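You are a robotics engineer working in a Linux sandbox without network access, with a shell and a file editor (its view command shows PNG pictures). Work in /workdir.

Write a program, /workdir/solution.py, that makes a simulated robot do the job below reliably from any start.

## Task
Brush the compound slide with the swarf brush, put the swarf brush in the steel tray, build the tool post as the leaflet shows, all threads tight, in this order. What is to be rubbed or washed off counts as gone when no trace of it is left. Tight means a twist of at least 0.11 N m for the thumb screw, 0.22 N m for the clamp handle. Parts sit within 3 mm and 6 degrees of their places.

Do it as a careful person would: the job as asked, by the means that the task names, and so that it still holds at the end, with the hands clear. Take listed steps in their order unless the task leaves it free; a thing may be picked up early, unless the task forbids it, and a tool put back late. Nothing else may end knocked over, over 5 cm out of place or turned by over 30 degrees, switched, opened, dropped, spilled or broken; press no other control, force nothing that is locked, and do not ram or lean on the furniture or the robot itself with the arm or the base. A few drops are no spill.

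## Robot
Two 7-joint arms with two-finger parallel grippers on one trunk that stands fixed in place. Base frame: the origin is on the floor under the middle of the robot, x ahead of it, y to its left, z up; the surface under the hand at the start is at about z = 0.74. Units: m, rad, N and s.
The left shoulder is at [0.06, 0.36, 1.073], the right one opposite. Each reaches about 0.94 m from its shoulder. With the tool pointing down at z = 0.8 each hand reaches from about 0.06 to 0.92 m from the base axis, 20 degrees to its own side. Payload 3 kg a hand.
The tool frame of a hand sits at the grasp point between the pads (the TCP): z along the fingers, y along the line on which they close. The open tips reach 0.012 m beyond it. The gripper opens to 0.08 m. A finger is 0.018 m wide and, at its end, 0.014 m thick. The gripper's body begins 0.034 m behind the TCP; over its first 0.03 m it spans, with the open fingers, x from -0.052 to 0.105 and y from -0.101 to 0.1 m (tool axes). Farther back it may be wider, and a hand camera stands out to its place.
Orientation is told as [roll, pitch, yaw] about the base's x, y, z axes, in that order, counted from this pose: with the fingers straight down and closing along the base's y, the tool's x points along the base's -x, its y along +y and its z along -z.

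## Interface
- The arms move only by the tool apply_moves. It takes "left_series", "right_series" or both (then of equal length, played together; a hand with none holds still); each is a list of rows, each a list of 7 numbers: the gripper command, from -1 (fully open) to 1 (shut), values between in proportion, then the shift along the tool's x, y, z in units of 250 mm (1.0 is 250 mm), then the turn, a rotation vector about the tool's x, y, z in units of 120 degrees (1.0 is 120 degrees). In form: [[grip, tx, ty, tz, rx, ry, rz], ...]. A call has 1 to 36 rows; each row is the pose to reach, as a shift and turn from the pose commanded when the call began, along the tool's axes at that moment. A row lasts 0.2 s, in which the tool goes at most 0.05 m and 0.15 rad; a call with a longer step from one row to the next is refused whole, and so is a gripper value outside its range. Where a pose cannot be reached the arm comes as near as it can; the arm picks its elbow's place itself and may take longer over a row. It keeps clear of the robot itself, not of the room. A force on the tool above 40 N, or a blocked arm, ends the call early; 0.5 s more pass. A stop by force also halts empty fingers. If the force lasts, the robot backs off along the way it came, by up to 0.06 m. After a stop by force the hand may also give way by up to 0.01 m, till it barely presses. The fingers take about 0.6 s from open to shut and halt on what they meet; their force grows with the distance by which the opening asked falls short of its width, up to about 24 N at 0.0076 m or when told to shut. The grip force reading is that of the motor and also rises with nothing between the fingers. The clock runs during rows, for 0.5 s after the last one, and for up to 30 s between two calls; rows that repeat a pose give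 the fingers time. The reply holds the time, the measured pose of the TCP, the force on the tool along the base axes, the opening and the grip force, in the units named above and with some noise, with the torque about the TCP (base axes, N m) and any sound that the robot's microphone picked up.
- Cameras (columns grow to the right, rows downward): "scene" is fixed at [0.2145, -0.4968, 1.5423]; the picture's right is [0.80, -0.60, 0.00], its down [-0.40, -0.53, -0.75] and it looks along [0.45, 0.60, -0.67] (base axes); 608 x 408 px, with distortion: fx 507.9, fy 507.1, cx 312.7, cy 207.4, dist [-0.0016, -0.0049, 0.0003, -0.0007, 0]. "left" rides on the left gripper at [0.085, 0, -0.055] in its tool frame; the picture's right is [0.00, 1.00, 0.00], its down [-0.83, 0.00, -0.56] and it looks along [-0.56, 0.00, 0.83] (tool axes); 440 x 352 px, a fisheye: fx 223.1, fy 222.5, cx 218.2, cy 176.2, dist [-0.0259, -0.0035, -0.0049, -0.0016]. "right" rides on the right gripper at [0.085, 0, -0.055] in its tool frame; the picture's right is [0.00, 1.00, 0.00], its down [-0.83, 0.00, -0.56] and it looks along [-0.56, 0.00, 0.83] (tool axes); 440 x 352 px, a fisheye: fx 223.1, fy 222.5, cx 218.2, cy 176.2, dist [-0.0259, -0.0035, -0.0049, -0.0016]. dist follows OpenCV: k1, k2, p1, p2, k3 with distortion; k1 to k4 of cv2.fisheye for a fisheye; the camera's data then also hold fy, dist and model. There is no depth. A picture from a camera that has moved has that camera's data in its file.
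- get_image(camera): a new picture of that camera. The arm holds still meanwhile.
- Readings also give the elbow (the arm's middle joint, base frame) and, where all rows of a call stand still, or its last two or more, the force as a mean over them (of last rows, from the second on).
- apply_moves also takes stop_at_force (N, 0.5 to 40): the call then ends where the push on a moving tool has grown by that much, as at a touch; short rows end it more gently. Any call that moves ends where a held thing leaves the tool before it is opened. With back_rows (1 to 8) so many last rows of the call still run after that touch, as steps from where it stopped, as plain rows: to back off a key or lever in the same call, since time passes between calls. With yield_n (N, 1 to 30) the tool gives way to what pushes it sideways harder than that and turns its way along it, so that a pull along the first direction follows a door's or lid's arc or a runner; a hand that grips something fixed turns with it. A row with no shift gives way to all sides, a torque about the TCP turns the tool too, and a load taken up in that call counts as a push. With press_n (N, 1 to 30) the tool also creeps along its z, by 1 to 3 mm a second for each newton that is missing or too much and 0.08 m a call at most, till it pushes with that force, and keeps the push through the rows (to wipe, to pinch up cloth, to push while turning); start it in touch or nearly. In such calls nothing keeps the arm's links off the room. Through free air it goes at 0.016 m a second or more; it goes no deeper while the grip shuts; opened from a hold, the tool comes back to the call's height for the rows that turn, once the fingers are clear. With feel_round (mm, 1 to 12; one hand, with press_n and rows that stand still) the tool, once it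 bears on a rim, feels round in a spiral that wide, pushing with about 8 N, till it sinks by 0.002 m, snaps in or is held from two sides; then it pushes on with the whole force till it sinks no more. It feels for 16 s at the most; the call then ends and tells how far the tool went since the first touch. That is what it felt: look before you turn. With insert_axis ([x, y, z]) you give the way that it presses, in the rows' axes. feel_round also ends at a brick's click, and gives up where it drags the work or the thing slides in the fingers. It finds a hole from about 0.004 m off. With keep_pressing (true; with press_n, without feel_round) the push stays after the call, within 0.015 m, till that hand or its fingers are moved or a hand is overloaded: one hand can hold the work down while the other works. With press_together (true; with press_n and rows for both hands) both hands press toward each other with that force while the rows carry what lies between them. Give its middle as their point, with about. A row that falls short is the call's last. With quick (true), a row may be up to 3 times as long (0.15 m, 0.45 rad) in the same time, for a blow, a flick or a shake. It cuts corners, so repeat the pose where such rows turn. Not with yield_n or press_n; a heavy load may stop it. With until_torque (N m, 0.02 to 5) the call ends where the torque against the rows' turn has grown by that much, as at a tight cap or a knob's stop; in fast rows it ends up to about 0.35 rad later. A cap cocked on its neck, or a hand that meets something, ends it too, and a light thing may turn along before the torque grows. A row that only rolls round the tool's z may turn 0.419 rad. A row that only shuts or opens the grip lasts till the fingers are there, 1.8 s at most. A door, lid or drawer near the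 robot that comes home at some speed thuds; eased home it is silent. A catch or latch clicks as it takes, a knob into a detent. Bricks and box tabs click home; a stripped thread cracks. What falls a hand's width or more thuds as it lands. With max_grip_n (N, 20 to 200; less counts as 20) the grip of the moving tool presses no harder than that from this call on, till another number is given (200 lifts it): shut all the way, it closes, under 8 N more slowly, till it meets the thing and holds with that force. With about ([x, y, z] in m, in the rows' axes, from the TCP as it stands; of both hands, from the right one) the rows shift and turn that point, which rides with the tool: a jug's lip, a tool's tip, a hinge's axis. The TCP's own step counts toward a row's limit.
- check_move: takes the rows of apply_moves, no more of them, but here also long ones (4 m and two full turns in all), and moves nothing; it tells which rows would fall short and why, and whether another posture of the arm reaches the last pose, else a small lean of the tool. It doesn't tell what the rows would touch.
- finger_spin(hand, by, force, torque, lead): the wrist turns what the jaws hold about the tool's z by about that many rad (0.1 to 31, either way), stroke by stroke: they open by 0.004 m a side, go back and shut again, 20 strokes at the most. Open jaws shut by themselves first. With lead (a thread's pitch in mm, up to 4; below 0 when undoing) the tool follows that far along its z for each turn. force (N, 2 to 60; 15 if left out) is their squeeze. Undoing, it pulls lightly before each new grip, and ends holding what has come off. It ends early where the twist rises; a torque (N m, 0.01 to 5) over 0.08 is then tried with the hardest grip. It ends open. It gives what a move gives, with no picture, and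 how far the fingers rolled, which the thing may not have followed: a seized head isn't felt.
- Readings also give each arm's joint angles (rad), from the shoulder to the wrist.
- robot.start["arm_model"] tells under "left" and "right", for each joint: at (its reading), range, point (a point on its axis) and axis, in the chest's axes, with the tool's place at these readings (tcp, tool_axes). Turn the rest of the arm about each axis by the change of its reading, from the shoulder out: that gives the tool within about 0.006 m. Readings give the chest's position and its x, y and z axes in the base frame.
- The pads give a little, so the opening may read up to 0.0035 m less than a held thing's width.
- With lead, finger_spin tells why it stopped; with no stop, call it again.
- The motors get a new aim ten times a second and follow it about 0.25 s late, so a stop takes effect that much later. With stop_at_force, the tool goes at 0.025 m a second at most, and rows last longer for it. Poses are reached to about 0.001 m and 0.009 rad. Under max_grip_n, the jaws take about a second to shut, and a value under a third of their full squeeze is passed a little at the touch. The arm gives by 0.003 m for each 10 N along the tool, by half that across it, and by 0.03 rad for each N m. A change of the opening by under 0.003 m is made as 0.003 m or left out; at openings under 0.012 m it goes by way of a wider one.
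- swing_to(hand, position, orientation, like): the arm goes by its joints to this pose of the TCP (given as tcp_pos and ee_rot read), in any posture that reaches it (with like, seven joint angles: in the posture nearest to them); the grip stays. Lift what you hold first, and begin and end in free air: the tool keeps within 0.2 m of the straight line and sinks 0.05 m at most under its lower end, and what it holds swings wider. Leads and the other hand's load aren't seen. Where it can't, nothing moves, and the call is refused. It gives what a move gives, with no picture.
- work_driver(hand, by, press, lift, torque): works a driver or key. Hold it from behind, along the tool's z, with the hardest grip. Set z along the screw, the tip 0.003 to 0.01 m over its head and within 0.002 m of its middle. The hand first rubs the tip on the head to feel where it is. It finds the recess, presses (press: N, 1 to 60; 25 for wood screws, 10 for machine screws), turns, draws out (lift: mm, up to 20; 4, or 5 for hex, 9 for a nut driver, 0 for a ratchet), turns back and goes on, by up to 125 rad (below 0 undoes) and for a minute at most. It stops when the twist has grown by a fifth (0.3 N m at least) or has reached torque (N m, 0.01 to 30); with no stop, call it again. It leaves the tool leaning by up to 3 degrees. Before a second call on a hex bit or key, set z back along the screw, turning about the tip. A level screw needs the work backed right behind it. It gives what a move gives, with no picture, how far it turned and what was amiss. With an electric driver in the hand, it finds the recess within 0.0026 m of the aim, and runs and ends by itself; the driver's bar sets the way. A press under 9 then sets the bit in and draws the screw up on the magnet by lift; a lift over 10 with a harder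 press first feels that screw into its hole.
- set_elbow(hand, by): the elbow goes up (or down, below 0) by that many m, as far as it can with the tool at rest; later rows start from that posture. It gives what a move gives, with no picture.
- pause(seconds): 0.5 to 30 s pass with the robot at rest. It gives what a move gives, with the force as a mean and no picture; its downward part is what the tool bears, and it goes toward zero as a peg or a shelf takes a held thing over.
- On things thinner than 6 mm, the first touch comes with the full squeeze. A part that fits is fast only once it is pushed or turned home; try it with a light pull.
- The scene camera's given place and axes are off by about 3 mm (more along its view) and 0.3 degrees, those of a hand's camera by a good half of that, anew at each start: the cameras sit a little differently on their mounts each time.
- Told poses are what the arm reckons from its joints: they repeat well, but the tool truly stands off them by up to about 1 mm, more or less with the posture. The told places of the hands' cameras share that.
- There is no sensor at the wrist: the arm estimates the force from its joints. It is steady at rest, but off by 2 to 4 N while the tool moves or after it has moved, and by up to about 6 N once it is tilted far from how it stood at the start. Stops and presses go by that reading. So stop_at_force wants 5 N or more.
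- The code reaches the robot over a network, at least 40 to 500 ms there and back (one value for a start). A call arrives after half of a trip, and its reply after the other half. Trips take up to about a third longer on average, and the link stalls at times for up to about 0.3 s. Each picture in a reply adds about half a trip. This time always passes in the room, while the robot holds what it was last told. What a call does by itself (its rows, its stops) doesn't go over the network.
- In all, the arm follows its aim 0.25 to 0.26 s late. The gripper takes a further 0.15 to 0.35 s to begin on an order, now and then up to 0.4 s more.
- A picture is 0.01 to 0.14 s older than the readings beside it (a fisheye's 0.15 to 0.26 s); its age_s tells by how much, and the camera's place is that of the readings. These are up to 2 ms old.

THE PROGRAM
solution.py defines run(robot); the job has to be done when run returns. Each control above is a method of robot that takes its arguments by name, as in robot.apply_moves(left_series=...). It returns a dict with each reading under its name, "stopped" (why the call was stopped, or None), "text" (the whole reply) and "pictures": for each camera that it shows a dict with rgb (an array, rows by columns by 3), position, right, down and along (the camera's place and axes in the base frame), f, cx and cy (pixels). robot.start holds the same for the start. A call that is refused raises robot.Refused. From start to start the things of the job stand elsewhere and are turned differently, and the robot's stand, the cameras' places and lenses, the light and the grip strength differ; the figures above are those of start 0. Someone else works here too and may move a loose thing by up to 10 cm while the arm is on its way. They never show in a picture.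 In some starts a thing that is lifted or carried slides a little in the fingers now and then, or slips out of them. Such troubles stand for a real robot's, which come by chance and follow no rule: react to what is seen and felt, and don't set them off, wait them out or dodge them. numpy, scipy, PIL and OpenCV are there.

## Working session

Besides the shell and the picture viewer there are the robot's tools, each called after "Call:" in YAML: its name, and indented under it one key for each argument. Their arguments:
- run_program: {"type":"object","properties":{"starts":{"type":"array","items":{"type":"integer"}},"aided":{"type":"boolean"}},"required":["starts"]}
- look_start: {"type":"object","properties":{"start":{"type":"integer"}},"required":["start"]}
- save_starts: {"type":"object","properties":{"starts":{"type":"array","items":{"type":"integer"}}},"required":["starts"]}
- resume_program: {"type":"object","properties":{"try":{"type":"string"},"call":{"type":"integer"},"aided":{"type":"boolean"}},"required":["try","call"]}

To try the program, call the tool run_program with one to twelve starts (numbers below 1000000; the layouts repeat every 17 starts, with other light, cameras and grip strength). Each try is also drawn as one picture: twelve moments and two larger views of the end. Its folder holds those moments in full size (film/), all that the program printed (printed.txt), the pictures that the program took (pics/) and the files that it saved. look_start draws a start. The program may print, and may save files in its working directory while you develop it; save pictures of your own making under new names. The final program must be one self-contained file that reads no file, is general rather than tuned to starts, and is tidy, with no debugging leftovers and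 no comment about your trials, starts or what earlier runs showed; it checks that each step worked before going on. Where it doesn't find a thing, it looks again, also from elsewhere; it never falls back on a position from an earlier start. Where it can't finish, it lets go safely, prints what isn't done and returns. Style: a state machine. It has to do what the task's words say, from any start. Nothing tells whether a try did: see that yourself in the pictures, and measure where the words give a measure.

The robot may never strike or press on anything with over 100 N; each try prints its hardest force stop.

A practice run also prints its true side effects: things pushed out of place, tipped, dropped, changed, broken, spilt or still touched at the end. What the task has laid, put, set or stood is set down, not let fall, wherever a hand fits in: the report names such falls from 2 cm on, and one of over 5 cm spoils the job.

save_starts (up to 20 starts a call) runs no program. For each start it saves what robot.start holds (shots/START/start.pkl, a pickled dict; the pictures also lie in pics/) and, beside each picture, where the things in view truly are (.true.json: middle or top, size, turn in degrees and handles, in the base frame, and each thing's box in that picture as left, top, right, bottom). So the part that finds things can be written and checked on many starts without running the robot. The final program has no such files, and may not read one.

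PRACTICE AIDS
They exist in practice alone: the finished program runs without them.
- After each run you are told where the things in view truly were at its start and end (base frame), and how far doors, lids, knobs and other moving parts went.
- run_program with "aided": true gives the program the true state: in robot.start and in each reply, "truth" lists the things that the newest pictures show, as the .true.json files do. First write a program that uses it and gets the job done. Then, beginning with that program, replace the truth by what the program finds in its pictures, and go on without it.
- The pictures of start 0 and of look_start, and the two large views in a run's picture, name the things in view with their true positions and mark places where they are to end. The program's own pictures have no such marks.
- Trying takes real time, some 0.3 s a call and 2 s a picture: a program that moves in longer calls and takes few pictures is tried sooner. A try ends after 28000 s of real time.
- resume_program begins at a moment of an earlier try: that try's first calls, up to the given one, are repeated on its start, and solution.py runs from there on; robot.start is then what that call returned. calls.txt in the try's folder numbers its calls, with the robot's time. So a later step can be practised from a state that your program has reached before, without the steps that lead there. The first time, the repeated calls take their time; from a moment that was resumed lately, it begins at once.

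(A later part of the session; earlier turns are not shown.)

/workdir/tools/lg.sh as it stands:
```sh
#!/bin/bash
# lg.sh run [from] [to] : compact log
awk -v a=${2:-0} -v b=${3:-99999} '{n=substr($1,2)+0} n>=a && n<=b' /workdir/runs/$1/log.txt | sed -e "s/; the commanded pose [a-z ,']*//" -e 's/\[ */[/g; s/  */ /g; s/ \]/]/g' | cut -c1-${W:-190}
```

```bash
cd /workdir; cat src/g*.py src/j*.py
```

```text
# ---------------------------------------------------------------- the arms

TOUCH = 6.5


def pose_of(position, axes):
    pose = shift(*np.array(position) * 1000)
    pose[:3, :3] = Rotation.from_matrix(np.transpose(axes)).as_matrix()
    return pose


class Chain:
    """An arm's joints, to tell beforehand what it reaches and where its wrist will be."""

    def __init__(self, model, chest):
        self.at, (self.low, self.high) = np.array(model['at']), np.array(model['range']).T
        self.points = apply(chest, np.array(model['point']) * 1000)
        self.axes = unit(np.array(model['axis'])) @ chest[:3, :3].T
        self.tool = chest @ pose_of(model['tcp'], model['tool_axes'])

    def forward(self, joints):
        """For each row of joint angles: the tool's pose, and the points and axes of the joints."""
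        turned, moved, points, axes = np.tile(np.eye(3), (len(joints), 1, 1)), 0, [], []
        for point, axis, angle in zip(self.points, self.axes, (joints - self.at).T[:, :, None, None]):
            points.append(turned @ point + moved)
            axes.append(turned @ axis)
            cross = np.cross(np.eye(3), axis)
            turned = turned @ (np.eye(3) + np.sin(angle) * cross + (1 - np.cos(angle)) * (cross @ cross))
            moved = points[-1] - turned @ point
        poses = np.tile(np.eye(4), (len(joints), 1, 1))
        poses[:, :3, :3], poses[:, :3, 3] = turned, moved
        return poses @ self.tool, np.stack(points, 1), np.stack(axes, 1)

    def solve(self, poses):
        """Joint angles with the elbow up for each pose, and their strain: 0 at ease, infinite out of reach."""
        def bearing(vectors):
            return np.arctan2(vectors[..., 1], vectors[..., 0])

        joints = np.tile(self.at * (1, 0, 0, 0, 0, 0, 1) + (0, 0.8, 0, 1.3, 0, 1.0, 0), (len(poses), 1))
        swing = bearing(poses[:, :3, 3] - self.points[0]) - bearing(self.tool[:3, 3] - self.points[0])
        roll = bearing(poses[:, :2, 0] + poses[:, 1::-1, 1] * (-1, 1)) - bearing(self.tool[:3, 0])
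        joints[:, 0] += swing * self.axes[0, 2]
        joints[:, 6] += (roll - swing) * self.axes[6, 2]
        for elbow_play in [0] * 6 + [0.4] * 8:
            reached, points, axes = self.forward(joints)
            turning = np.cross(reached[:, :3, :3], poses[:, :3, :3], axis=1).sum(2) / 2
            error, play = np.c_[(poses - reached)[:, :3, 3] / 300, turning], np.array([1, 1, elbow_play, 1, 1, 1, 1])
            slopes = np.dstack([np.cross(axes, reached[:, None, :3, 3] - points) / 300, axes]) * play[:, None]
            stiffness = slopes @ np.swapaxes(slopes, 1, 2) + 3e-4 * np.eye(7)
            step = np.linalg.solve(stiffness, slopes @ error[..., None])[..., 0] * play
            joints += step / np.maximum(np.abs(step).max(1, keepdims=True) / 0.5, 1)
            joints[:, 3] = np.maximum(joints[:, 3], 0.58)
        middle = (self.low[6] + self.high[6]) / 2
        joints[:, 6] = (joints[:, 6] - middle + np.pi) % (2 * np.pi) + middle - np.pi
        room = np.minimum(joints - self.low, self.high - joints).min(1)
        strain = np.maximum(0.6 - room, 0) * 1.5 + np.maximum(0.95 - joints[:, 3], 0) * 5
        return joints, np.where((norm(error) < 0.002) & (room > 0.15), strain, np.inf)

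    def wrist_points(self, joints):
        """Points round the underside of the wrist and the forearm."""
        _, points, axes = self.forward(joints)
        elbow, wrist, flange = points[:, 3], points[:, 4], points[:, 6]
        behind = flange + axes[:, 6] * dot(wrist - flange, axes[:, 6])[:, None]
        middles = np.stack([behind, wrist, 0.75 * wrist + 0.25 * elbow, (wrist + elbow) / 2], 1)
        shell = np.vstack([-UP] + [circle(1, 0.55) * np.sin(slope) - UP * np.cos(slope) for slope in (0.6, 1.1)])
        return (middles[:, :, None] + 62 * shell).reshape(len(joints), -1, 3)


def between(start, end, stride):
    """Poses after start up to end, at most a stride and a slight turn apart."""
    step = step_between(start, end)
    count = int(max(norm(step[:3]) / stride, norm(step[3:]) / 0.12)) + 1
    return [nudged(start, step * (i + 1) / count) for i in range(count)]


class Arm:
    """One arm with its readings, its camera and the thing that it holds."""

    def __init__(self, robot, side):
        self.robot, self.side, start = robot, side, robot.start
        self.chain = Chain(start['arm_model'][side], pose_of(start['chest position'], start['chest axes']))
        self.lens = Lens(start['pictures'][side])
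        self.offset, self.pads = np.eye(4), np.zeros(3)
        self.load = self.grasped = self.hold = self.width = self.square = self.aim = None
        self.read(start)
        self.asked = min(self.opening, WIDE_OPEN)
        self.mount = inv(self.told) @ self.view(start['pictures'][side]).told

    def read(self, reply):
        position, angles, self.joints, self.force, self.torque, opening = (
            np.array(reply[f'{self.side}_{name}'])
            for name in ('tcp_pos', 'ee_rot', 'joint angles', 'force', 'wrist_torque', 'opening'))
        self.told = pose_of(position, (Rotation.from_euler('xyz', angles).as_matrix() * (-1, 1, -1)).T)
        self.opening, self.stopped, self.text = float(opening) * 1000, reply['stopped'], reply['text']
        if self.aim is None or self.stopped or 'is now the measured' in self.text or 'out of reach' in self.text:
            self.aim = self.told
        if self.load:
            self.load.pose = self.pose @ self.hold

    @property
    def pose(self):
        """Where the fingers truly are."""
        return self.told @ self.offset

    def view(self, picture=None):
        picture = picture or self.robot.get_image(camera=self.side)['pictures'][self.side]
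        return View(picture, self.lens, Thing(hand_kind(self.opening), self.pose))

    def play(self, poses, openings=(), **options):
        """Go through the poses and any openings, one to a row; tell whether nothing stopped the arm.

        Rows count from the commanded pose, which is reckoned along and drawn toward the readings in free moves.
        """
        poses, openings = list(poses), iter(openings)
        while poses:
            rows, start = [], self.aim
            while poses and len(rows) < 36:
                step = step_between(np.eye(4), inv(start) @ poses[0] @ inv(self.offset))
                if rows and norm(step[3:]) > 2.9:
                    break
                self.asked = next(openings, self.asked)
                rows.append([1 - 2 * self.asked / WIDE_OPEN, *step[:3] / 250, *step[3:] / np.radians(120)])
                self.aim = poses.pop(0) @ inv(self.offset)
            try:
                self.read(self.robot.apply_moves(**{f'{self.side}_series': np.array(rows).tolist()}, **options))
            except self.robot.Refused as refusal:
                self.aim = start
                raise Setback(f'a move was refused: {refusal}') from refusal
            if self.stopped or poses and 'out of reach' in self.text:
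                return False
        if not options:
            lag = step_between(self.aim, self.told)
            trace('   lag', lag) if norm(lag[:3]) > 2.5 else None
            self.aim = nudged(self.aim, lag * np.repeat([1 - 1.2 / max(norm(lag[:3]), 1.7), 0.3], 3))
        return True

    def short_of(self, pose):
        return norm((self.pose - pose)[:3, 3])

    def follow(self, poses, slack=4, openings=()):
        """Go through the poses, and make sure of ending within the slack of the last."""
        free = self.play(poses, openings)
        if free and slack < self.short_of(poses[-1]) < 20:
            free = self.play(self.path(poses[-1:]))
        if not free or self.short_of(poses[-1]) > slack:
            raise Setback(f'the {self.side} arm was held up: {self.stopped or "it fell short"}')

    def path(self, corners, stride=35):
        """The poses that go straight from corner to corner and come to rest."""
        poses = [self.pose]
        for corner in corners:
            poses += between(poses[-1], corner, stride) + [corner]
        return poses[1:] + poses[-1:]

    def move(self, *corners, stride=35, slack=4):
        self.follow(self.path(corners, stride), slack)

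    def feel(self, goal, stride, force=TOUCH):
        """Go slowly toward the goal, but stop at a touch; tell whether there was none."""
        return self.play(self.path([goal], stride), stop_at_force=force)

    def rest(self, rows=3, **options):
        self.play([self.aim @ self.offset] * rows, **options)

    def set_opening(self, opening):
        self.asked = float(np.clip(opening, 0, WIDE_OPEN))
        self.rest(2)

    def holds(self, width):
        """Whether the shut fingers stand as they do on a thing of this width, which dents the pads a little."""
        return width - 3.5 < self.opening < width + 0.3

    def points(self):
        """Points all round the hand and its load, in the tool frame."""
        points = [BODY_POINTS, finger_points(min(self.opening, self.asked), max(self.opening, self.asked))]
        if self.load:
            points.append(apply(self.hold, self.load.kind.skin[0][thinned(len(self.load.kind.skin[0]), 200)]))
        return np.vstack(points)

    def clear_heights(self, poses, terrain):
        """The height for each pose from which on hand and load pass well over everything."""
        points = apply(poses, self.points())
        return poses[..., 2, 3] + (terrain.height(points, 12) - points[..., 2]).max(-1) + 14

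    def raised(self, pose, terrain, least=0):
        """The pose raised by the least given, and further if it takes that to be clear of everything."""
        return shift(z=max(self.clear_heights(pose, terrain) - pose[2, 3], least)) @ pose

    def vantage(self, points, terrain):
        """A pose, tilted as the hand is now, from which its camera sees the points well past fingers and load."""
        middle, eye = points.mean(0), self.mount[:3, 3]
        aim = point_in(self.pose @ self.mount, 150 * UP)
        places = spread_over(range(-120, 121, 20), range(-120, 121, 20), 0, range(-90, 91, 45))
        poses = shift(*middle) @ places @ shift(*-aim) @ self.pose
        poses[:, 2, 3] = np.maximum(poses[:, 2, 3], self.clear_heights(poses, terrain))
        rays = apply(inv(poses), points) - eye
        pixels = self.lens.project(rays @ self.mount[:3, :3])
        shown = sample(self.lens.usable.astype(np.float32), pixels + 0.1 * (pixels - self.lens.centre)) > 0.99
        for shape in hand_kind(self.opening).shapes + Thing(self.load.kind, self.hold).shapes():
            near, far = replace(shape, half=shape.half + 4).span(eye, unit(rays))
            shown &= (near > far) | (far < 0)
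        back = point_in(poses, eye)[:, None] - points
        for way in (10, 20, 30, 45, 60):
            passing = points + way * unit(back)
            shown &= terrain.height(passing) < passing[..., 2]
        merit = shown.mean(1) ** 6 * (150 / norm(rays) * np.sqrt(np.clip(unit(back)[..., 2], 0, 0.8))).mean(1)
        return poses[np.argmax(merit - 0.1 * self.chain.solve(poses)[1])]

    def mind_elbow(self, terrain):
        """Bring the elbow back up, high above the bench, if it has wandered far aside."""
        pose = shift(z=70) @ self.raised(self.pose, terrain)
        told = pose @ inv(self.offset)
        (joints,), (strain,) = self.chain.solve(told[None])
        if abs(joints[2] - self.joints[2]) < 0.6 or np.isinf(strain):
            return
        self.move(pose, slack=40)
        angles = Rotation.from_matrix(told[:3, :3] * (-1, 1, -1)).as_euler('xyz')
        trace('elbow', self.joints, joints)
        with suppress(self.robot.Refused):
            self.read(self.robot.swing_to(hand=self.side, position=(told[:3, 3] / 1000).tolist(),
                                          orientation=angles.tolist(), like=joints.tolist()))
            self.aim = self.told
            trace('swung', self.joints, self.short_of(pose))

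    def travel(self, goal, terrain, slack=4):
        """Up, over and down to the goal, climbing no sooner than need be and turning the way that the joints allow."""
        self.mind_elbow(terrain)
        (joints,), _ = self.chain.solve(goal[None])
        shares = np.linspace(0, 1, 61)[:, None]
        path = self.chain.forward(self.joints + shares * (joints - self.joints))[0]
        path[:, :3, 3] = self.pose[:3, 3] + shares * (goal - self.pose)[:3, 3]
        path[0], path[-1] = self.pose, goal
        needed, gone = self.clear_heights(path, terrain), norm((path - self.pose)[:, :2, 3])
        climb = np.minimum((needed - np.maximum(gone - 25, 0)).max() + gone, needed.max())
        path[:, 2, 3] = np.maximum(path[:, 2, 3], climb)
        steps = np.array([step_between(*pair) for pair in zip(path, path[1:])])
        stride = 22 if self.load else 40
        rows = np.r_[0, np.maximum(norm(steps[:, :3]) / stride, norm(steps[:, 3:]) / 0.13).cumsum()]
        marks = np.interp(np.linspace(0, rows[-1], int(rows[-1]) + 2)[1:], rows, np.arange(61)).clip(0, 59.999)
        over = [nudged(path[int(mark)], steps[int(mark)] * (mark % 1)) for mark in marks]
        up, down = between(self.pose, path[0], 25), between(path[-1], goal, 30)
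        self.follow(up + up[-1:] + over + over[-1:] + down + [goal] * 2, slack)


# ---------------------------------------------------------------- keeping the bench up to date from pictures

TOOL_PLAY = (3, 3, 1, 0.01, 0.02, 0.05)
SEAT_PLAY = {RED_TOOL: TOOL_PLAY, BLUE_TOOL: TOOL_PLAY, TURRET: (1, 1, 2, 0.02, 0.02, 0.05),
             HANDLE: (0.5, 0.5, 2, 0.02, 0.02, 0.15)}


def find_bench(views):
    """The board and the leaflet, roughly, from pictures taken high above the table."""
    face = block((-140, 140), (-360, 285), (-15, 0), 'board')
    poses = spread_over(range(600, 900, 14), range(-350, 350, 14), 755, range(-16, 17, 4))
    pose, contrast = best_rectangle(views, (1, 1, -2), face, poses)
    board = Thing(BOARD, pose)
    outlined = fit({board: LEVEL, **{view.lens: MOUNT for view in views}}, views, [], (10, 6, 3))
    trace('board', board.place, heading(board.pose), contrast, outlined)
    if contrast < 8:
        raise Setback('the board is not found')
    poses = board.pose @ spread_over(range(150, 300, 12), range(-300, 300, 12), -15, range(-20, 21, 4))
    leaflet = Thing(LEAFLET, best_rectangle(views, (0, 0, 1), LEAFLET.shapes[0], poses)[0])
    fit({leaflet: LEVEL * 2}, views, [board], (10, 6, 3))
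    return Bench(board, leaflet)


def calibrate(bench, views, arms):
    """Find how the cameras sit on their mounts, from what is known to lie level, and the fingers before them."""
    slack = {thing: LEVEL for thing in [bench.board, bench.leaflet] + bench.spare(SLIDE)}
    fit({**slack, **{arm.lens: MOUNT * 1.5 for arm in arms}}, views, bench.scene(), (5, 3, 2) if bench.things else (8, 5, 3, 2))
    for arm in arms:
        offsets = []
        for view in (view for view in views if view.lens is arm.lens):
            told = view.hand.pose @ inv(arm.offset)
            pads, hand = Thing(PADS, told), view.hand
            view.hand = Thing(Kind('hand', HOUSING), told)
            fit({pads: pivoting(pads, told, (1, 1.5, 0.7, 0.001, 0.001, 0.001))}, [view], [])
            view.hand = hand
            offsets.append(point_in(inv(told), pads.place))
        arm.pads = np.median(offsets, 0)
        trace('calibration', arm.side, step_between(np.eye(4), arm.lens.pose) * np.repeat([1, 57.3], 3), 'pads', arm.pads, np.std(offsets, 0))


def confirm(bench, thing, views):
    """Fit a thing anew near where it was; tell whether the views still show it there."""
    whole, others = bench.whole(thing), bench.group(thing)
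    scene = bench.scene(*others)
    for view in views:
        view.expect(scene)
    if support(whole.kind, whole.pose[None], views)[1][0] < 0.01 * norm(whole.kind.skin[1]).sum():
        return True
    if thing in bench.fitted.values():
        offers = [Thing(whole.kind, whole.pose @ turn('z', angle)) for angle in (0, -4, 4)]
        merits = [fit({offer: LEVEL * (0.12, 0.12, 1, 1, 1, 0.15)}, views, scene) for offer in offers]
        outlined, whole = max(merits), offers[np.argmax(merits)]
    elif thing.kind in (SLIDE, TRAY):
        outlined = fit({whole: LEVEL * (0.3, 0.3, 1, 1, 1, 0.1)}, views, scene)
    else:
        outlined = refine(whole, views, scene, bench.terrain(*others), (8, 5, 3, 2))[0]
    share = coloured(whole, views)[1]
    trace('confirm', thing.kind.name, outlined, share, step_between(thing.pose, whole.pose) * np.repeat([1, 57.3], 3))
    seen('confirm', views, [whole], scene)
    if outlined + 0.3 * max(share, -0.6) < (0.55 if len(views) > 1 else 0.45) or outlined < 0.35:
        return False
    bench.move(thing, whole.pose)
    return True


def track(bench, thing, views):
    """Follow a thing. If it is gone it is forgotten, unless it carries parts: then they are searched for as a whole."""
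    if confirm(bench, thing, nearest_views(views, thing.place + 8 * UP, 4)):
        return
    if thing.kind is SLIDE or len(bench.group(thing)) > 1:
        for whole in search([bench.whole(thing).kind], views, bench.scene(*bench.group(thing))):
            bench.move(thing, whole.pose)
    else:
        bench.things.remove(thing)


def find_things(bench, views, arms):
    """Keep what the views bear out, and search them for all that is missing."""
    for thing in [thing for thing in bench.things if thing not in bench.fitted.values()]:
        track(bench, thing, views)
    for any_look, tier in [(False, tier) for tier in TIERS] + [(True, sum(TIERS, []))]:
        missing = list((Counter(tier) - Counter(thing.kind for thing in bench.things)).elements())
        if missing:
            bench.things += search(missing, views, bench.scene(), any_look)
        if SLIDE in missing and not bench.fitted:
            calibrate(bench, views, arms)
    trace('found', len(bench.things), 'missing', [kind.name for kind in Counter(sum(TIERS, [])) - Counter(thing.kind for thing in bench.things)])


def check_hold(bench, arm, view):
    """Find how the load lies between the pads: as it was grasped, unless the view speaks clearly for a slip."""
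    load, pads, scene = arm.load, arm.pose @ shift(z=4), bench.scene(arm.load)
    grasped = Thing(load.kind, arm.pose @ arm.grasped)
    view.expect(scene)

    def in_sight(thing):
        return len(find_edges(view, thing, scene + [thing], 2).points)

    def tried(pose, spreads, reaches):
        thing = Thing(load.kind, pose)
        outlined = fit({thing: pivoting(thing, pads, spreads)}, [view], scene, reaches)
        slip = step_between(pads, thing.pose @ inv(grasped.pose) @ pads)
        merit = (outlined - 0.35 + 0.3 * coloured(thing, [view])[1]) * min(in_sight(thing) / (in_sight(grasped) + 1), 1)
        return merit - 0.012 * norm(slip[:3]) - 0.25 * norm(slip[3:]), thing.pose

    slides = [pads @ shift(x, 0, z) @ turn('y', angle) @ inv(pads) @ grasped.pose
              for x in (-10, -5, 0, 5, 10) for z in (-4, 0, 4, 8) for angle in range(-42, 43, 6)]
    gained, shown = support(load.kind, np.array(slides), [view], 3)
    starts = [grasped.pose, load.pose] + [slides[i] for i in np.argsort(-gained / (shown + shown.mean() + 1e-6))[:3]]
    kept = tried(grasped.pose, (0.3, 0.3, 0.3, 0.005, 0.005, 0.005), (3, 2))
    slid = max((tried(pose, (2, 0.3, 2, 0.01, 0.12, 0.01), (8, 5, 3, 2)) for pose in starts), key=lambda offer: offer[0])
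    moved = norm(apply(slid[1] - grasped.pose, load.kind.skin[0])).max()
    if max(kept[0], slid[0]) > 0.15 and in_sight(load) > 7:
        load.pose = (slid if slid[0] > kept[0] + 0.15 and moved > 2.7 else kept)[1]
    trace('hold', load.kind.name, 'points', in_sight(grasped), 'kept', kept[0], 'slid', slid[0], step_between(np.eye(4), inv(pads) @ slid[1] @ inv(grasped.pose) @ pads)[[0, 2, 4]] * (1, 1, 57.3), 'SLID' if load.pose is slid[1] else '', 'opening', arm.opening)
    seen('hold', [view], [load], scene)
    arm.hold = inv(arm.pose) @ load.pose


def misfit(bench, part, seated, views):
    """Fit a part that should sit at one of these poses; tell how far off it is, where 1 is just allowed."""
    scene, whole = bench.scene(*bench.group(part)), bench.whole(part)
    for view in views:
        view.expect(scene)
    spreads = SEAT_PLAY.get(part.kind, (0.5, 0.5, 2, 0.02, 0.02, 0.05))

    def tried(pose, start):
        found = Thing(whole.kind, pose @ start)
        outlined = fit({found: pivoting(found, pose, spreads)}, views, scene, (8, 5, 3, 2))
        return outlined + 0.3 * coloured(found, views)[1], outlined, found, pose

    starts = [turn('z', angle) for angle in ((0, -4, 4) if part.kind in SEAT_PLAY else (0,))]
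    if part.kind in TOOLS:
        strays = spread_over(range(-28, 29, 4), range(-8, 9, 2), 0, range(-15, 16, 3))
        starts.append(strays[np.argmax(support(part.kind, seated[0] @ strays, views, 3)[0])])
    offers = itertools.starmap(tried, itertools.product(seated, starts))
    _, outlined, found, pose = max(offers, key=lambda offer: offer[0])
    off = step_between(pose, found.pose)
    trace('seat', part.kind.name, outlined, coloured(found, views)[1], off * np.repeat([1, 57.3], 3))
    seen('seat', views, [found], scene)
    if outlined < 0.35:
        return np.inf
    bench.move(part, nudged(pose, off * (1, 1, 0, 0, 0, 1)))
    return max(norm(off[:3]) / 3, np.degrees(norm(off[3:5] if part.kind is HANDLE else off[3:])) / 6)


def swarf_grain(slide, view):
    """The fine light and dark pattern on the part of the slide where the swarf lies, zero where it is hidden."""
    xs, ys = np.mgrid[-46:46:0.7, -40:40:0.7]
    points = apply(slide.pose, SWARF + np.dstack([xs, ys, 0 * xs]))
    pixels = view.project(points)
    shown = sample(view.depth, pixels) > norm(points - view.eye) - 5
    inside = ndimage.binary_erosion(shown, iterations=4) & (np.abs(xs) < 36) & (np.abs(ys) < 30.5)
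    light = np.log(sample(view.rgb, pixels).mean(2) + 10) * inside
    fine, coarse = (ndimage.gaussian_filter(light, width) / (ndimage.gaussian_filter(1.0 * inside, width) + 1e-6)
                    for width in (0.8, 2.4))
    swarfed(light, (fine - coarse) * inside)
    return (fine - coarse) * inside


def swarf_left(first, now):
    """The share of its first pattern that is left in the worst quarter of the swarf; what is hidden counts as left."""
    both = (first != 0) & (now != 0)
    quarters = [(xs, ys) for xs in (slice(66), slice(66, None)) for ys in (slice(57), slice(57, None))]
    shares = [(first * now)[part].sum() / (first * first * both)[part].sum() if both[part].sum() > 300 else 1.0
              for part in quarters if np.count_nonzero(first[part]) > 600]
    trace('swarf left', np.array(shares), [int(both[part].sum()) for part in quarters])
    return max(shares, default=1.0)
```

```bash
cd /workdir; cat src/f*.py; cat tools/dev.py tools/hooks.py tools/build.py
```

```text
# ---------------------------------------------------------------- finding things

class Terrain:
    """The height of the things' tops over each square millimetre round a middle point."""
    HALF = np.array([350, 700])

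    def __init__(self, middle, things):
        self.corner = np.round(middle[:2]) - self.HALF
        self.top = np.zeros(2 * self.HALF, np.float32)
        self.widened = {0: self.top}
        for shape in (shape for thing in things for shape in thing.shapes()):
            corners = shape.corners()[:, :2] - self.corner
            low, high = (np.clip(c, 0, 2 * self.HALF).astype(int) for c in (corners.min(0), corners.max(0) + 1))
            top = self.top[low[0]:high[0], low[1]:high[1]]
            if shape.form == 'block' and min(shape.half[:2]) > 100 and shape.pose[2, 2] > 0.9999:
                outline = cv2.convexHull(np.int32(np.round(corners - low)[:, ::-1]))
                np.maximum(top, cv2.fillConvexPoly(top * 0, outline, shape.pose[2, 3] + shape.half[2]), out=top)
            elif top.size:
                starts = np.dstack([*np.mgrid[low[0]:high[0], low[1]:high[1]], np.full(top.shape, 2000.0)])
                near, far = shape.span(starts + (*self.corner, 0), -UP)
                np.maximum(top, np.where(near < far, 2000 - near, 0), out=top)

    def height(self, points, margin=0):
        """The highest top within the margin of each point."""
        if margin not in self.widened:
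            disc = np.hypot(*np.mgrid[-margin:margin + 1, -margin:margin + 1]) <= margin + 0.3
            self.widened[margin] = cv2.dilate(self.top, disc.astype(np.uint8))
        cells = np.clip(points[..., :2] - self.corner + 0.5, 0, 2 * self.HALF - 1).astype(int)
        return self.widened[margin][cells[..., 0], cells[..., 1]]

    def settled(self, kind, poses):
        """The poses moved straight up or down until the thing touches."""
        solid = kind.skin[0][kind.skin[2] != 'shade']
        points = apply(poses, solid[thinned(len(solid), 250)])
        poses = poses.copy()
        poses[:, 2, 3] += (self.height(points) - points[..., 2]).max(1)
        return poses


def thinned(count, most):
    return np.random.default_rng(0).permutation(count)[:most]


def nearest_views(views, point, count):
    """The views that show a point best."""
    def worth(view):
        toward = point - view.eye
        return (sample(view.depth, view.project(point)) > norm(toward) - 30) * (unit(toward) @ view.pose[:3, 2]) / norm(toward)
    return sorted(views, key=worth, reverse=True)[:count]


def support(kind, poses, views, detail=10):
    """For each pose: the area in mm2 that speaks for it less that against it, and the area in sight.

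    Bright steel shows as such only where it mirrors the room; where it mirrors the table it hardly stands out.
    """
    chosen = thinned(len(kind.skin[0]), int(detail * max(kind.radius, 40)))
    points, normals, looks = (column[chosen] for column in kind.skin)
    patches = norm(normals) * len(kind.skin[0]) / len(chosen)
    points, normals = apply(poses, points), unit(normals) @ np.swapaxes(poses[:, :3, :3], 1, 2)
    weights = np.array([norm(view.eye - points[0, 0]) ** -2 for view in views])
    gained, shown = 0, 0
    for view, weight in zip(views, weights / weights.sum()):
        back = unit(view.eye - points)
        facing = np.maximum(dot(normals, back), 0)
        pixels, dim = view.project(points), 2 * facing * normals[..., 2] < back[..., 2]
        areas = weight * patches * facing * (sample(view.depth, pixels) > norm(points - view.eye) - 6)
        for look in np.unique(looks):
            here = looks == look
            values = sample(view.evidence(look), pixels[:, here])
            if look == 'chrome':
                values = np.where(dim[:, here], sample(view.evidence('mirror'), pixels[:, here]), values)
            gained = gained + (areas[:, here] * values).sum(1)
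        shown = shown + areas.sum(1)
    return gained, shown


class Spots:
    """Places just over the table top where several views agree on a look that was not expected."""

    def __init__(self, views, terrain, board):
        xs, ys = np.mgrid[-196:200:2.0, -500:500:2.0]
        self.floor = apply(board.pose, np.dstack([xs, ys, 0 * xs]))
        self.floor[..., 2] = terrain.height(self.floor)
        self.layers = []
        for height in (4, 11, 22, 42):
            points, sights = self.floor + height * UP, []
            for view in views:
                close = np.nonzero(norm(points - view.eye) < 330)
                pixels, reach = view.project(points[close]), norm(points[close] - view.eye)
                sights.append((view, close, pixels, (sample(view.depth, pixels) > reach - 6) * (200 / reach) ** 2))
            self.layers.append(sights)

    def best(self, shape, look):
        """The middles of the patches of this shape's size that have most of the look."""
        maps = []
        for sights in self.layers:
            gained, weight = np.zeros((2, *self.floor.shape[:2]), np.float32)
            for view, close, pixels, weights in sights:
                gained[close] += weights * sample(view.evidence(look), pixels)
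                weight[close] += weights
            maps.append(ndimage.gaussian_filter((gained - 0.3) / (weight + 0.3), 0.2 * np.median(shape.half)))
        merit, spots = np.max(maps, 0) + 0.65, []
        for _ in range({'chrome': 10, 'odd': 10, 'dark': 3, 'brass': 4}.get(look, 1)):
            spot = self.floor[np.unravel_index(merit.argmax(), merit.shape)]
            peak = merit.max()
            if peak <= 0:
                break
            for _ in range(5):
                around = norm((self.floor - spot)[..., :2]) < max(1.2 * shape.half.max(), 10)
                weights = np.maximum(merit[around] - peak / 2, 1e-6)
                spot = weights @ self.floor[around] / weights.sum()
            merit[around] = 0
            spots.append(spot)
        return spots


def tilted(tilt):
    about_y, about_x = tilt if isinstance(tilt, tuple) else (tilt, 0)
    return turn('y', about_y) @ turn('x', about_x)


def orientations(kind):
    """All the ways that a thing may lie, about 15 degrees apart."""
    poses = []
    for tilt in (*kind.rests, *kind.leans):
        upright = tilt in (0, 180)
        headings = np.arange(0, (kind.repeat or 1) if upright else 360, 10 if kind.radius > 45 else 15)
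        poses += [turn('z', angle) @ tilted(tilt) for angle in headings]
    return np.array(poses)


def climb(kind, pose, views, terrain, stride):
    """A pose near this one that the views speak for more."""
    moves = [(x, y, 0, 0, 0, z) for x, y, z in itertools.product((0, -1, 1), repeat=3)]
    if kind.leans:
        moves += [(x * way, y * way, 0, y, -x, 0) for x, y, _ in circle(1, 0.8) for way in (-0.5, 0, 0.5)]
    moves = np.array(moves) * np.repeat([1, 1.5 / kind.radius], 3)
    step = stride
    for _ in range(12):
        poses = np.array([nudged(pose, move * step) for move in moves])
        poses = terrain.settled(kind, poses) if terrain else poses
        best = np.argmax(support(kind, poses, views, 3.75)[0])
        pose, step = poses[best], step if best else step / 2
        if step < stride / 5:
            break
    return pose


def guesses(kind, shape, spot, views, terrain):
    """The few most likely poses of a thing, one shape of which shows at this spot."""
    stride = 1.2 * kind.spacing
    turned = orientations(kind) @ shift(*-shape.pose[:3, 3])
    reach = range(-1, 2) if len(turned) > 60 else range(-2, 3)
    poses = np.array([shift(*spot + (stride * x, stride * y, 0)) @ turned for x in reach for y in reach])
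    poses = terrain.settled(kind, poses.reshape(-1, 4, 4))
    poses = poses[np.argsort(-support(kind, poses, views, 2)[0])]
    chosen = []
    while len(poses) and len(chosen) < 3:
        chosen.append(climb(kind, poses[0], views, terrain, stride / 1.5))
        axis = 2 if kind.repeat == 0 else 0
        poses = poses[angle_between(poses[:, :3, axis], poses[0, :3, axis]) > 28]
    return np.array(chosen)


def level_out(thing, terrain):
    """Put a thing that nearly rests flat on what is under it exactly so; tell whether it does."""
    kind, axis = thing.kind, thing.pose[:3, 2]
    tilt = angle_between(axis, UP)
    tilts = [*kind.rests, *(180 - rest for rest in kind.rests if kind in REVERSIBLE)]
    for rest in tilts:
        if abs(tilt - rest) < min(250 / kind.radius, 15) and (kind is not SCREW or abs(tilt - rest) < 6):
            pose = nudged(thing.pose, np.r_[0, 0, 0, unit(np.cross(UP, axis)) * np.radians(rest - tilt)])
            points = apply(pose, np.concatenate([kind.creases[:, 0], kind.skin[0]]))
            lowest = points[:, 2].min()
            floors = terrain.height(points[points[:, 2] < lowest + 0.7])
            floor = floors[np.argmin(np.abs(floors - lowest))]
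            if abs(floor - lowest) < 3 and np.mean(np.abs(floors - floor) < 1) > 0.3:
                thing.pose = shift(z=floor - lowest) @ pose
                return True
    return False


def stand_up(thing, board):
    """Put a round thing that is nearly upright on one of its stands exactly so; tell whether it is."""
    axis = thing.pose[:3, 2] * (np.sign(thing.pose[2, 2]) if thing.kind in REVERSIBLE else 1)
    for stand in STANDS.get(thing.kind, []) if thing.kind.repeat == 0 and angle_between(axis, UP) < 12 else []:
        off = point_in(board.pose, stand[:3, 3]) - thing.place
        if norm(off) < 3.5:
            thing.pose = nudged(thing.pose, np.r_[0, 0, off[2], np.cross(axis, UP)])
            return True
    return False


def touch_down(thing, board):
    """Put the lowest point of a leaning thing on the board or the table, if it is nearly so; returns that point."""
    points = apply(thing.pose, np.concatenate([thing.kind.creases[:, 0], thing.kind.skin[0]]))
    foot = points[points[:, 2].argmin()]
    gap = min(foot[2] - board.place[2] - (0, TABLE_TOP), key=abs)
    if thing.kind.leans and abs(gap) < 4:
        thing.pose = shift(z=-gap) @ thing.pose
        return shift(*foot - gap * UP)
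    return None


def refine(thing, views, scene, terrain, reaches=(5, 3, 2)):
    """Fit a loose thing to the views; returns how well the edges and the colours bear it out."""
    tilting = 0.6 if thing.kind.leans else 0.04
    outlined = fit({thing: FREE * (1, 1, 0.3, tilting, tilting, 1)}, views, scene, reaches)
    if stand_up(thing, scene[0]) or level_out(thing, terrain):
        outlined = fit({thing: LEVEL}, views, scene, (3, 2))
    elif (foot := touch_down(thing, scene[0])) is not None:
        outlined = fit({thing: pivoting(thing, foot, (8, 8, 0.2, 0.15, 0.15, 0.3))}, views, scene, (3, 2))
    return outlined, *coloured(thing, views)


def coloured(thing, views):
    """The area that speaks for the thing by its colours, and what share that is of the area in sight."""
    (gained,), (shown,) = support(thing.kind, thing.pose[None], views)
    return gained, gained / (shown + 1)


def convincing(outlined, share):
    return outlined > 0.5 and share > 0 and outlined + 0.5 * share > 0.67


def overlap(first, second):
    points = np.vstack([apply(first.pose, first.kind.skin[0]), [shape.pose[:3, 3] for shape in first.shapes()]])
    return min(shape.distance(points).min() for shape in second.shapes()) < -2


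def on_stand(kind, stand, views):
    """The most likely pose of a thing that is on this stand."""
    poses = stand @ np.array([turn('z', angle) for angle in np.arange(0, kind.repeat or 1, 5)])
    return poses[[np.argmax(support(kind, poses, views)[0])]]


def search(wanted, views, scene, any_look=False):
    """Find things of the wanted kinds, as many of each as it is listed, among what the scene doesn't explain."""
    for view in views:
        view.expect(scene)
    board = scene[0]
    terrain = Terrain(board.place, scene)
    bare = Terrain(board.place, [Thing(Kind('board', BOARD.shapes[:1] + TABLE.shapes), board.pose)])
    spots, offers = Spots(views, terrain, board), []
    for kind in dict.fromkeys(wanted):
        ground = bare if kind.radius > 130 else terrain
        leads = [(shape, spot) for shape in kind.shapes if shape is kind.shapes[0] or shape.form == 'ball'
                 for spot in spots.best(shape, 'odd' if any_look else shape.look)]
        leads += [(None, board.pose @ stand) for stand in STANDS.get(kind, [])]
        for shape, lead in leads:
            best_views = nearest_views(views, lead + 10 * UP if shape else lead[:3, 3], 5)
            poses = guesses(kind, shape, lead, best_views[:3], ground) if shape else on_stand(kind, lead, best_views)
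            gained = support(kind, poses, best_views)[0]
            for pose in poses[gained > max(0.5 * gained.max(), 0)]:
                thing = Thing(kind, pose)
                outlined, gained, share = refine(thing, best_views, scene, terrain, (14, 9, 5, 3, 2) if kind.radius > 100 else (5, 3, 2))
                offered(thing, outlined, gained, share)
                if convincing(outlined, share):
                    offers.append((gained / share * (share + 0.2) * (outlined - 0.3) ** 2, thing))
    found, missing = [], list(wanted)
    for _, thing in sorted(offers, key=lambda offer: -offer[0]):
        if thing.kind in missing and not any(overlap(thing, other) or overlap(other, thing) for other in found):
            found.append(thing)
            missing.remove(thing.kind)
    return found


def best_rectangle(views, shade, face, poses):
    """The pose at which a block's upper face has most of a shade within its rim, as against just outside it."""
    points, _, first, second = face.creases(45).transpose(1, 0, 2)
    upper = np.maximum(first @ face.pose[:3, 2], second @ face.pose[:3, 2]) > 0.9
    points, outward = points[upper], (first + second - face.pose[:3, 2])[upper]
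    contrast = 0
    for view in views:
        image = cv2.GaussianBlur(view.rgb @ np.float32(shade), (0, 0), 2.5)
        inner, outer = (sample(image, view.project(apply(poses, points + side * outward))) for side in (-14, 14))
        contrast = contrast + np.clip(inner - outer, -20, 60).mean(1)
    return poses[np.argmax(contrast)], contrast.max() / len(views)


def spread_over(xs, ys, height, headings):
    places = np.array([shift(x, y, height) for x in xs for y in ys])
    return (places[:, None] @ np.array([turn('z', angle) for angle in headings])).reshape(-1, 4, 4)
import sys,glob,pickle,json,time,os
exec(''.join(open(f).read() for f in sorted(glob.glob('/workdir/src/[a-y]_*.py'))))
np.set_printoptions(precision=2,suppress=True,linewidth=170)
def grid(ims,n):
    ims=list(ims); h=max(i.shape[0] for i in ims); w=max(i.shape[1] for i in ims)
    ims=[np.pad(i,((0,h-i.shape[0]),(0,w-i.shape[1]),(0,0))) for i in ims]
    while len(ims)%n: ims.append(ims[0]*0)
    return np.vstack([np.hstack(ims[i:i+n]) for i in range(0,len(ims),n)])
def save(im,name='a'): cv2.imwrite(f'/workdir/view/{name}.png',np.ascontiguousarray(np.clip(im,0,255).astype(np.uint8)[:,:,::-1]))
CAM=np.eye(4); CAM[:3,3]=85,0,-55; _a=np.radians(34.2); CAM[:3,:3]=np.array([[0,1,0],[-np.cos(_a),0,-np.sin(_a)],[-np.sin(_a),0,np.cos(_a)]]).T
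def mkview(p,lens,opening=80):
    v=View(p,lens,None); v.hand=Thing(hand_kind(opening),v.told@inv(CAM)); v.raw=p['rgb']; return v
def loadpic(f):
    p=json.load(open(f.replace('.png','.json'))); p['rgb']=cv2.imread(f)[:,:,::-1].copy(); return p
def survey(L):
    yc,d=pickle.load(open(f'/workdir/data/L{L}.pkl','rb'))
    lenses={s:Lens(p) for s,p,t in d[:2]}
    truth={}
    for s,p,t in d:
        for x in (t['things'] if isinstance(t,dict) else t):
            if 'centre' in x: truth[(x['name'],tuple(np.round(x['centre'],2)))]=x
    return yc*1000,lenses,[mkview(p,lenses[s]) for s,p,t in d],list(truth.values())
def overlay(v,things,scene=None,centre=None,half=40,scale=4,edges=False):
    scene=things if scene is None else scene
    if centre is None: x0,y0,w,h=0,0,440,352
    else:
        c=v.project(np.array(centre,float)); x0,y0=int(c[0])-half,int(c[1])-half; w=h=2*half
    M=np.array([[scale,0,-x0*scale+scale/2-.5],[0,scale,-y0*scale+scale/2-.5]],float)
    im=cv2.warpAffine(getattr(v,'raw',v.rgb).astype(np.uint8),M,(int(w*scale),int(h*scale)),flags=cv2.INTER_CUBIC)
    for t in things:
        if t is v.hand:
            P=np.concatenate([s.creases(2)[:,0] for s in t.shapes()])
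        else: P=find_edges(v,t,scene,2).points
        for u in v.project(P)@M[:,:2].T+M[:,2]: cv2.circle(im,(int(u[0]*8),int(u[1]*8)),8 if scale>2 else 4,(0,255,255),-1,cv2.LINE_AA,3)
    return im
from scipy.spatial import cKDTree
def shapefit(build,p,cases,reach=3,sigma=1.5,pose_slack=None):
    """one GN step on the dict of params p; cases = [(thing, views, scene)]; poses are marginalised"""
    names=list(p); K=build(p); Ks=[build({**p,n:p[n]+1e-3}) for n in names]
    H=np.eye(len(names))/sigma**2; b=np.zeros(len(names))
    for thing,views,scene in cases:
        thing.kind=K; A=[];E=[]
        for v in views:
            e=find_edges(v,thing,scene,reach)
            if not len(e.points): continue
            o=thing.outline(v.eye)[:,0]; idx=cKDTree(o).query(e.points)[1]; J=[]
            for k in Ks:
                o2=Thing(k,thing.pose).outline(v.eye)[:,0]
                J.append(np.sum((o2-o)[idx]*e.slopes,1)/1e-3 if len(o2)==len(o) else np.zeros(len(idx)))
            J=np.array(J).T; J[np.abs(J)>20]=0
            A.append(np.c_[J,e.slopes,np.cross(e.points-thing.place,e.slopes)]); E.append(e)
        if not A: continue
        A=np.concatenate(A); e=Edges(*(np.concatenate([getattr(x,n) for x in E]) for n in Edges.__annotations__))
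        t,s=e.match(np.zeros(len(A)),reach*0.45); W=A.T*s/4; h=W@A; g=W@t; n=len(names)
        h[n:,n:]+=np.diag(1/(LEVEL if pose_slack is None else pose_slack)**2); S=h[:n,n:]@inv(h[n:,n:]); H+=h[:n,:n]-S@h[n:,:n]; b+=g[:n]-S@g[n:]
    d=np.linalg.solve(H,b); return {n:p[n]+x for n,x in zip(names,d)},np.sqrt(np.diag(inv(H)))
def show(p): print({k:round(float(v),1) for k,v in p.items()})
def staged(L):
    yc,lenses,views,truth=survey(L)
    slide=Thing(SLIDE,shift(770,yc+20,781)@turn('z',90) if L!=6 else shift(834,yc+17,781)@turn('z',35))
    oth=[Thing(TRAY,shift(745,yc+322,755)),Thing(BRUSH,shift(660,yc+155,768)@turn('z',-90)),Thing(BLUE_TOOL,shift(780,yc+232,768)),Thing(RED_TOOL,shift(785,yc-200,768)@turn('z',180)),Thing(WASHER,shift(660,yc-258,764))]
    if L not in(7,11,13,15): oth.append(Thing(HANDLE,shift(767,yc-275,773)))
    board=Thing(BOARD,shift(745,yc,755))
    fit({board:LEVEL,slide:LEVEL,**{l:MOUNT*1.5 for l in lenses.values()}},views,oth,(8,5,3,2))
    return yc,lenses,views,truth,board,slide,oth
NAMES={'steel tray':'tray','blue turning tool':'blue tool','red turning tool':'red tool'}
MID={'thumb screw':(0,0,-15),'compound slide':(-60,0,22.3),'tray':(0,0,9),'swarf brush':(-30,0,0),'blue tool':(3,0,0),'red tool':(3,0,0),'clamp handle':(33,0,9)}
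def compare(t,truth):
    c=point_in(t.pose,MID.get(t.kind.name,(0,0,0))); best=None
    for x in truth:
        if NAMES.get(x['name'],x['name'])==t.kind.name and 'centre' in x:
            e=c-np.array(x['centre'])*1000
            if best is None or norm(e)<norm(best[0]): best=(e,angle_between(t.pose[:3,2],UP)-x['tilt'],x)
    return best

def overview(L):
    s=pickle.load(open(f'/workdir/shots/{L}/start.pkl','rb'))
    vs=[mkview(s['pictures'][k],Lens(s['pictures'][k])) for k in('left','right')]
    pose,c=best_rectangle(vs,(1,1,-2),block((-140,140),(-360,285),(-15,0),'board'),spread_over(range(600,900,14),range(-350,350,14),755,range(-16,17,4)))
    board=Thing(BOARD,pose); o=fit({board:LEVEL,**{v.lens:MOUNT for v in vs}},vs,[],(10,6,3))
    pose,c2=best_rectangle(vs,(0,0,1),LEAFLET.shapes[0],board.pose@spread_over(range(150,300,12),range(-300,300,12),-15,range(-20,21,4)))
    lf=Thing(LEAFLET,pose); o2=fit({lf:LEVEL*2},vs,[board],(10,6,3))
    return board,lf
KINDS={k.name:k for k in (TABLE,LEAFLET,BOARD,TRAY,SLIDE,BRUSH,PIN,SLEEVE,TURRET,RED_TOOL,BLUE_TOOL,SCREW,WASHER,COLLAR,HANDLE)}
def loaded(L):
    yc,lenses,views,truth=survey(L); ths,lp=pickle.load(open('/workdir/data/found.pkl','rb'))[L]
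    for k in lp: lenses[k].pose=lp[k]
    return views,truth,[Thing(KINDS[n],p) for n,p in ths]
def near(views,c,n): 
    vs=[v for v in views if v.shows(np.array([c]),[])[0]]
    return sorted(vs,key=lambda v:norm(v.eye-c))[:n]
def label(im,t):
    im=np.ascontiguousarray(im); cv2.putText(im,str(t),(2,14),0,0.45,(255,255,255),1); return im
def trace(*a): 
    if TRACE: print(*[np.round(x,2) if isinstance(x,(np.ndarray,float)) else x for x in a])
TRACE=True
class FakeRobot:
    def __init__(s,L): s.start=pickle.load(open(f'/workdir/shots/{L}/start.pkl','rb'))
def bench_of(L):
    views,truth,sc=loaded(L); b=Bench(sc[0],sc[2]); b.things=sc[3:]; r=FakeRobot(L)
    return b,[Arm(r,'left'),Arm(r,'right')]
def offered(*a): pass
def seen(*a): pass
def swarfed(*a): pass
def notes(t): return t
import builtins; builtins._G=globals()
_SHARED = {f'k{k.name}': k for k in globals().copy().values() if isinstance(k, Kind)} | {f's{i}': s for i, s in enumerate(SEATS)}
def state(run,n):
    u=pickle.Unpickler(open(f'/workdir/runs/{run}/state{n:04d}.pkl','rb')); u.persistent_load=lambda n: None if n=='robot' else _SHARED[n]
    job=Job.__new__(Job); d,name=u.load(); job.__dict__.update(d); return job
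def pics(run,job,a,b):
    out=[]; f=open(f'/workdir/runs/{run}/views.pkl','rb')
    while f.peek(1):
        m=pickle.load(f)
        if a<=m['n']<=b:
            v=View.__new__(View); v.lens=job.arms[m['side']=='right'].lens; v.hand=Thing(hand_kind(m['opening']),m['hand']); v.told=m['told']; v.rgb=cv2.imdecode(m['rgb'],1).astype(np.float32); v.n=m['n']; v.colours=None; v.m=m; out.append(v)
    return out


# ================= development hooks (not part of the final program)
import pickle, time, os, sys, traceback
np.set_printoptions(precision=2, suppress=True, linewidth=200)
_log = open('log.txt', 'w'); _D = dict(n=0, t=0.0, truth=[], seen=0, t0=time.time())
def trace(*a):
    print(f"[{_D['n']} {_D['t']:.0f}s]", *[np.round(x, 2) if isinstance(x, (np.ndarray, float)) else x for x in a], file=_log, flush=True)
def offered(*a): pass
_SW = []
def swarfed(light, band):
    _SW.append(np.vstack([np.exp(light) * 1.5, 128 + band * 900]).clip(0, 255).astype(np.uint8)); cv2.imwrite('sw.png', np.hstack(_SW))
def notes(text): return ' | '.join(l for l in text.split('\n') if not l.startswith(('left_', 'right_', 'chest', 'time')) and 'joints allow' not in l)[:300]
_NAMES = {'steel tray': 'tray', 'blue turning tool': 'blue tool', 'red turning tool': 'red tool'}
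_MID = {'thumb screw': (0, 0, -15), 'compound slide': (-60, 0, 22.3), 'tray': (0, 0, 9), 'swarf brush': (-30, 0, 0), 'blue tool': (3, 0, 0), 'red tool': (3, 0, 0), 'clamp handle': (33, 0, 9)}
def _true(t):
    c = point_in(t.pose, _MID.get(t.kind.name, (0, 0, 0))); best = None
    for x in _D['truth']:
        if _NAMES.get(x['name'], x['name']) == t.kind.name and 'centre' in x:
            e = c - np.array(x['centre']) * 1000
            if best is None or norm(e) < norm(best[0]): best = (e, x)
    return '' if best is None else f"err {best[0].round(1)} tilt {angle_between(t.pose[:3, 2], UP):.0f}/{best[1].get('tilt')} yaw {heading(t.pose):.0f}/{best[1].get('yaw')} z {best[1]['centre'][2]} {best[1].get('now', '')}"
def truth_of(arm, t): return ''
def seen(tag, views, things, scene):
    ims = []
    for v in views[:4]:
        c = v.project(things[0].place); half = int(np.clip(things[0].kind.radius * 1.3 * 223 / norm(v.eye - things[0].place), 40, 130)); s = 160 / half
        M = np.array([[s, 0, -(c[0] - half) * s], [0, s, -(c[1] - half) * s]])
        im = cv2.warpAffine(v.rgb.astype(np.uint8), M, (320, 320), flags=cv2.INTER_CUBIC)
        for t in things:
            for u in v.project(find_edges(v, t, scene + things, 2).points) @ M[:, :2].T + M[:, 2]: cv2.circle(im, (int(u[0] * 8), int(u[1] * 8)), 6, (0, 255, 255), -1, cv2.LINE_AA, 3)
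        ims.append(im)
    cv2.imwrite(f"v{_D['n']:04d}_{tag}_{things[0].kind.name.split()[-1]}_{_D['seen']}.png", np.hstack(ims)[:, :, ::-1]); _D['seen'] += 1
    if _D['truth']: trace('     truth', things[0].kind.name, _true(things[0]))
_view = Arm.view; _meta = open('views.pkl', 'wb')
def _logged_view(arm, picture=None):
    v = _view(arm, picture)
    pickle.dump(dict(n=_D['n'], side=arm.side, told=v.told, rgb=cv2.imencode('.png', v.rgb.round().astype(np.uint8))[1], hand=arm.pose, opening=arm.opening, hold=arm.hold, load=arm.load and arm.load.kind.name, lens=arm.lens.pose, truth=_D['truth']), _meta); _meta.flush()
    return v
Arm.view = _logged_view
class _Spy:
    def __init__(s, robot): s.robot, s.start, s.Refused = robot, robot.start, robot.Refused
    def __getattr__(s, name):
        def call(**k):
            r = getattr(s.robot, name)(**k); _D['n'] += 1; _D['t'] = r.get('time', _D['t']) or _D['t']
            if name == 'get_image' and r.get('truth'): _D['truth'] = r['truth']['things'] if isinstance(r['truth'], dict) else r['truth']
            if name != 'get_image' and (any(w in r['text'] for w in ('out of reach', 'other arm', 'sound', 'heard', 'microphone')) or r['stopped'] and 'stop_at_force' not in k and 'feel_round' not in k): trace('   !!', r['stopped'], notes(r['text']))
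            return r
        return call
_SHARED = {f'k{k.name}': k for k in globals().copy().values() if isinstance(k, Kind)} | {f's{i}': s for i, s in enumerate(SEATS)}
class _P(pickle.Pickler):
    def persistent_id(s, o):
        if isinstance(o, _Spy): return 'robot'
        return next((n for n, x in _SHARED.items() if x is o), None) if isinstance(o, (Kind, Seat)) else None
    def reducer_override(s, o):
        if isinstance(o, type) and o.__name__ in globals() and globals()[o.__name__] is o and o.__module__ == __name__: return eval, (f'__import__("builtins")._G["{o.__name__}"]',)
        return NotImplemented
import builtins; builtins._G = globals()
def enter(job, state):
    trace('====', state.name, (job.step.seat.kind.name if job.step and job.step.seat else ''), f"real {time.time() - _D['t0']:.0f}s")
    with open(f"state{_D['n']:04d}.pkl", 'wb') as f: _P(f).dump((job.__dict__, state.name))
def run(robot):
    spy = _Spy(robot)
    try:
        if RESUME:
            u = pickle.Unpickler(open(RESUME, 'rb')); u.persistent_load = lambda n: spy if n == 'robot' else _SHARED[n]
            job = Job.__new__(Job); d, name = u.load(); job.__dict__.update(d); _D['n'] = int(RESUME[-8:-4])
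            Job.orient = lambda self: State[name]; globals().get('experiment', Job.run)(job)
        else: Job(spy).run()
    except Exception:
        trace(traceback.format_exc()); raise
    trace('END', f"real {time.time() - _D['t0']:.0f}s")
"""build.py [final | <run folder> <call>]"""
import sys,glob,re
src=''.join(open(f).read() for f in sorted(glob.glob('/workdir/src/[a-y]_*.py')))
if sys.argv[1:2]==['final']:
    src=re.sub(r'(?m)^ *(trace|seen|offered|enter|swarfed)\(.*\n','',src)
else:
    res=f"'/workdir/runs/{sys.argv[1]}/state{int(sys.argv[2]):04d}.pkl'" if len(sys.argv)>2 and sys.argv[1]!='-' else 'None'
    src+=open('/workdir/tools/hooks.py').read()+f'RESUME={res}\n'+(open(sys.argv[3]).read() if len(sys.argv)>3 else '')
compile(src,'solution.py','exec'); open('/workdir/solution.py','w').write(src); print(len(src.split('\n')),'lines')
```

```bash
cd /workdir; ls runs | tail -15; ls runs/037_start52 | grep -v '^v' | tail -12; tail -5 runs/037_start52/printed.txt; tail -5 runs/037_start52/calls.txt; W=170 tools/lg.sh 037_start52 835 | tail -20
```

```text
034_start57
034_start65
035_start65
036_start43
036_start44
036_start65
036_start74
037_start43
037_start50
037_start51
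037_start52
037_start53
037_start54
037_start55
037_start56
state0572.pkl
state0617.pkl
state0667.pkl
state0685.pkl
state0702.pkl
state0721.pkl
state0738.pkl
state0753.pkl
state0760.pkl
state0792.pkl
state0849.pkl
sw.png
fit: the left arm was held up: stopped in row 4 (left hand): the held thing left the tool; the commanded pose is now the measured one
fit: the thumb screw is no longer where it was
845 1975.8 s get_image
846 1977.6 s apply_moves
847 1979.2 s apply_moves
848 1981.3 s apply_moves
849 1981.4 s get_image
[836 1955s] hold spacing collar points 55 kept 0.54 slid 0.55 [0.23 -0.27 0.86] opening 23.0
[836 1955s] truth spacing collar err [-0.5 0.1 0.2] tilt 0/0 yaw -1/-134.0 z 0.872 
[836 1955s] confirm compound slide 0.7 0.2 [-0.03 -0.1 -0. 0.01 0.01 -0.02]
[836 1955s] truth compound slide err [0.3 0.2 0.3] tilt 0/0 yaw 89/-90.0 z 0.803 
[838 1961s] sank stopped in row 14 [-0.35 -0.04 23.41] [2.6 0.5 2.3] 23.0
[838 1961s] drop goal 1.08 [769.9 134.17 833.99] tilt 11.99 run 0 lift 0
[840 1963s] hold spacing collar points 55 kept 0.48 slid 0.55 [-0. -0.45 2.41] opening 23.0
[840 1963s] truth spacing collar err [-0.5 0.1 -0.1] tilt 0/2 yaw -1/-134.0 z 0.872 
[840 1963s] confirm compound slide 0.68 0.2 [0.03 0.14 -0. -0. 0.01 0.04]
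[840 1963s] truth compound slide err [-0.7 0.3 0.3] tilt 0/0 yaw 89/-90.0 z 0.803 
[842 1969s] sank stopped in row 16 [-0.45 -0.08 23.35] [1.6 -1.3 -0.5] 23.0
[843 1971s] peck [0.9 -0.1 -2.1] [3.1 -1. 1.3] None
[844 1976s] sank stopped in row 19 [0.4 0.3 0.65] [0.9 1.1 2.5] 23.0
[845 1976s] hold spacing collar points 43 kept 0.49 slid 0.55 [0.23 0.24 2.83] opening 23.0
[845 1976s] truth spacing collar err [-0.9 0.6 0.5] tilt 0/1 yaw -0/-134.0 z 0.834 
[849 1981s] seat spacing collar 0.7 0.26 [-0.03 0.14 -0.07 -0.05 0.1 -0.]
[849 1981s] truth spacing collar err [-0.1 0.4 -0.1] tilt 0/0 yaw 89/-134.0 z 0.834 
[849 1981s] ==== FIT clamp handle real 3121s
```

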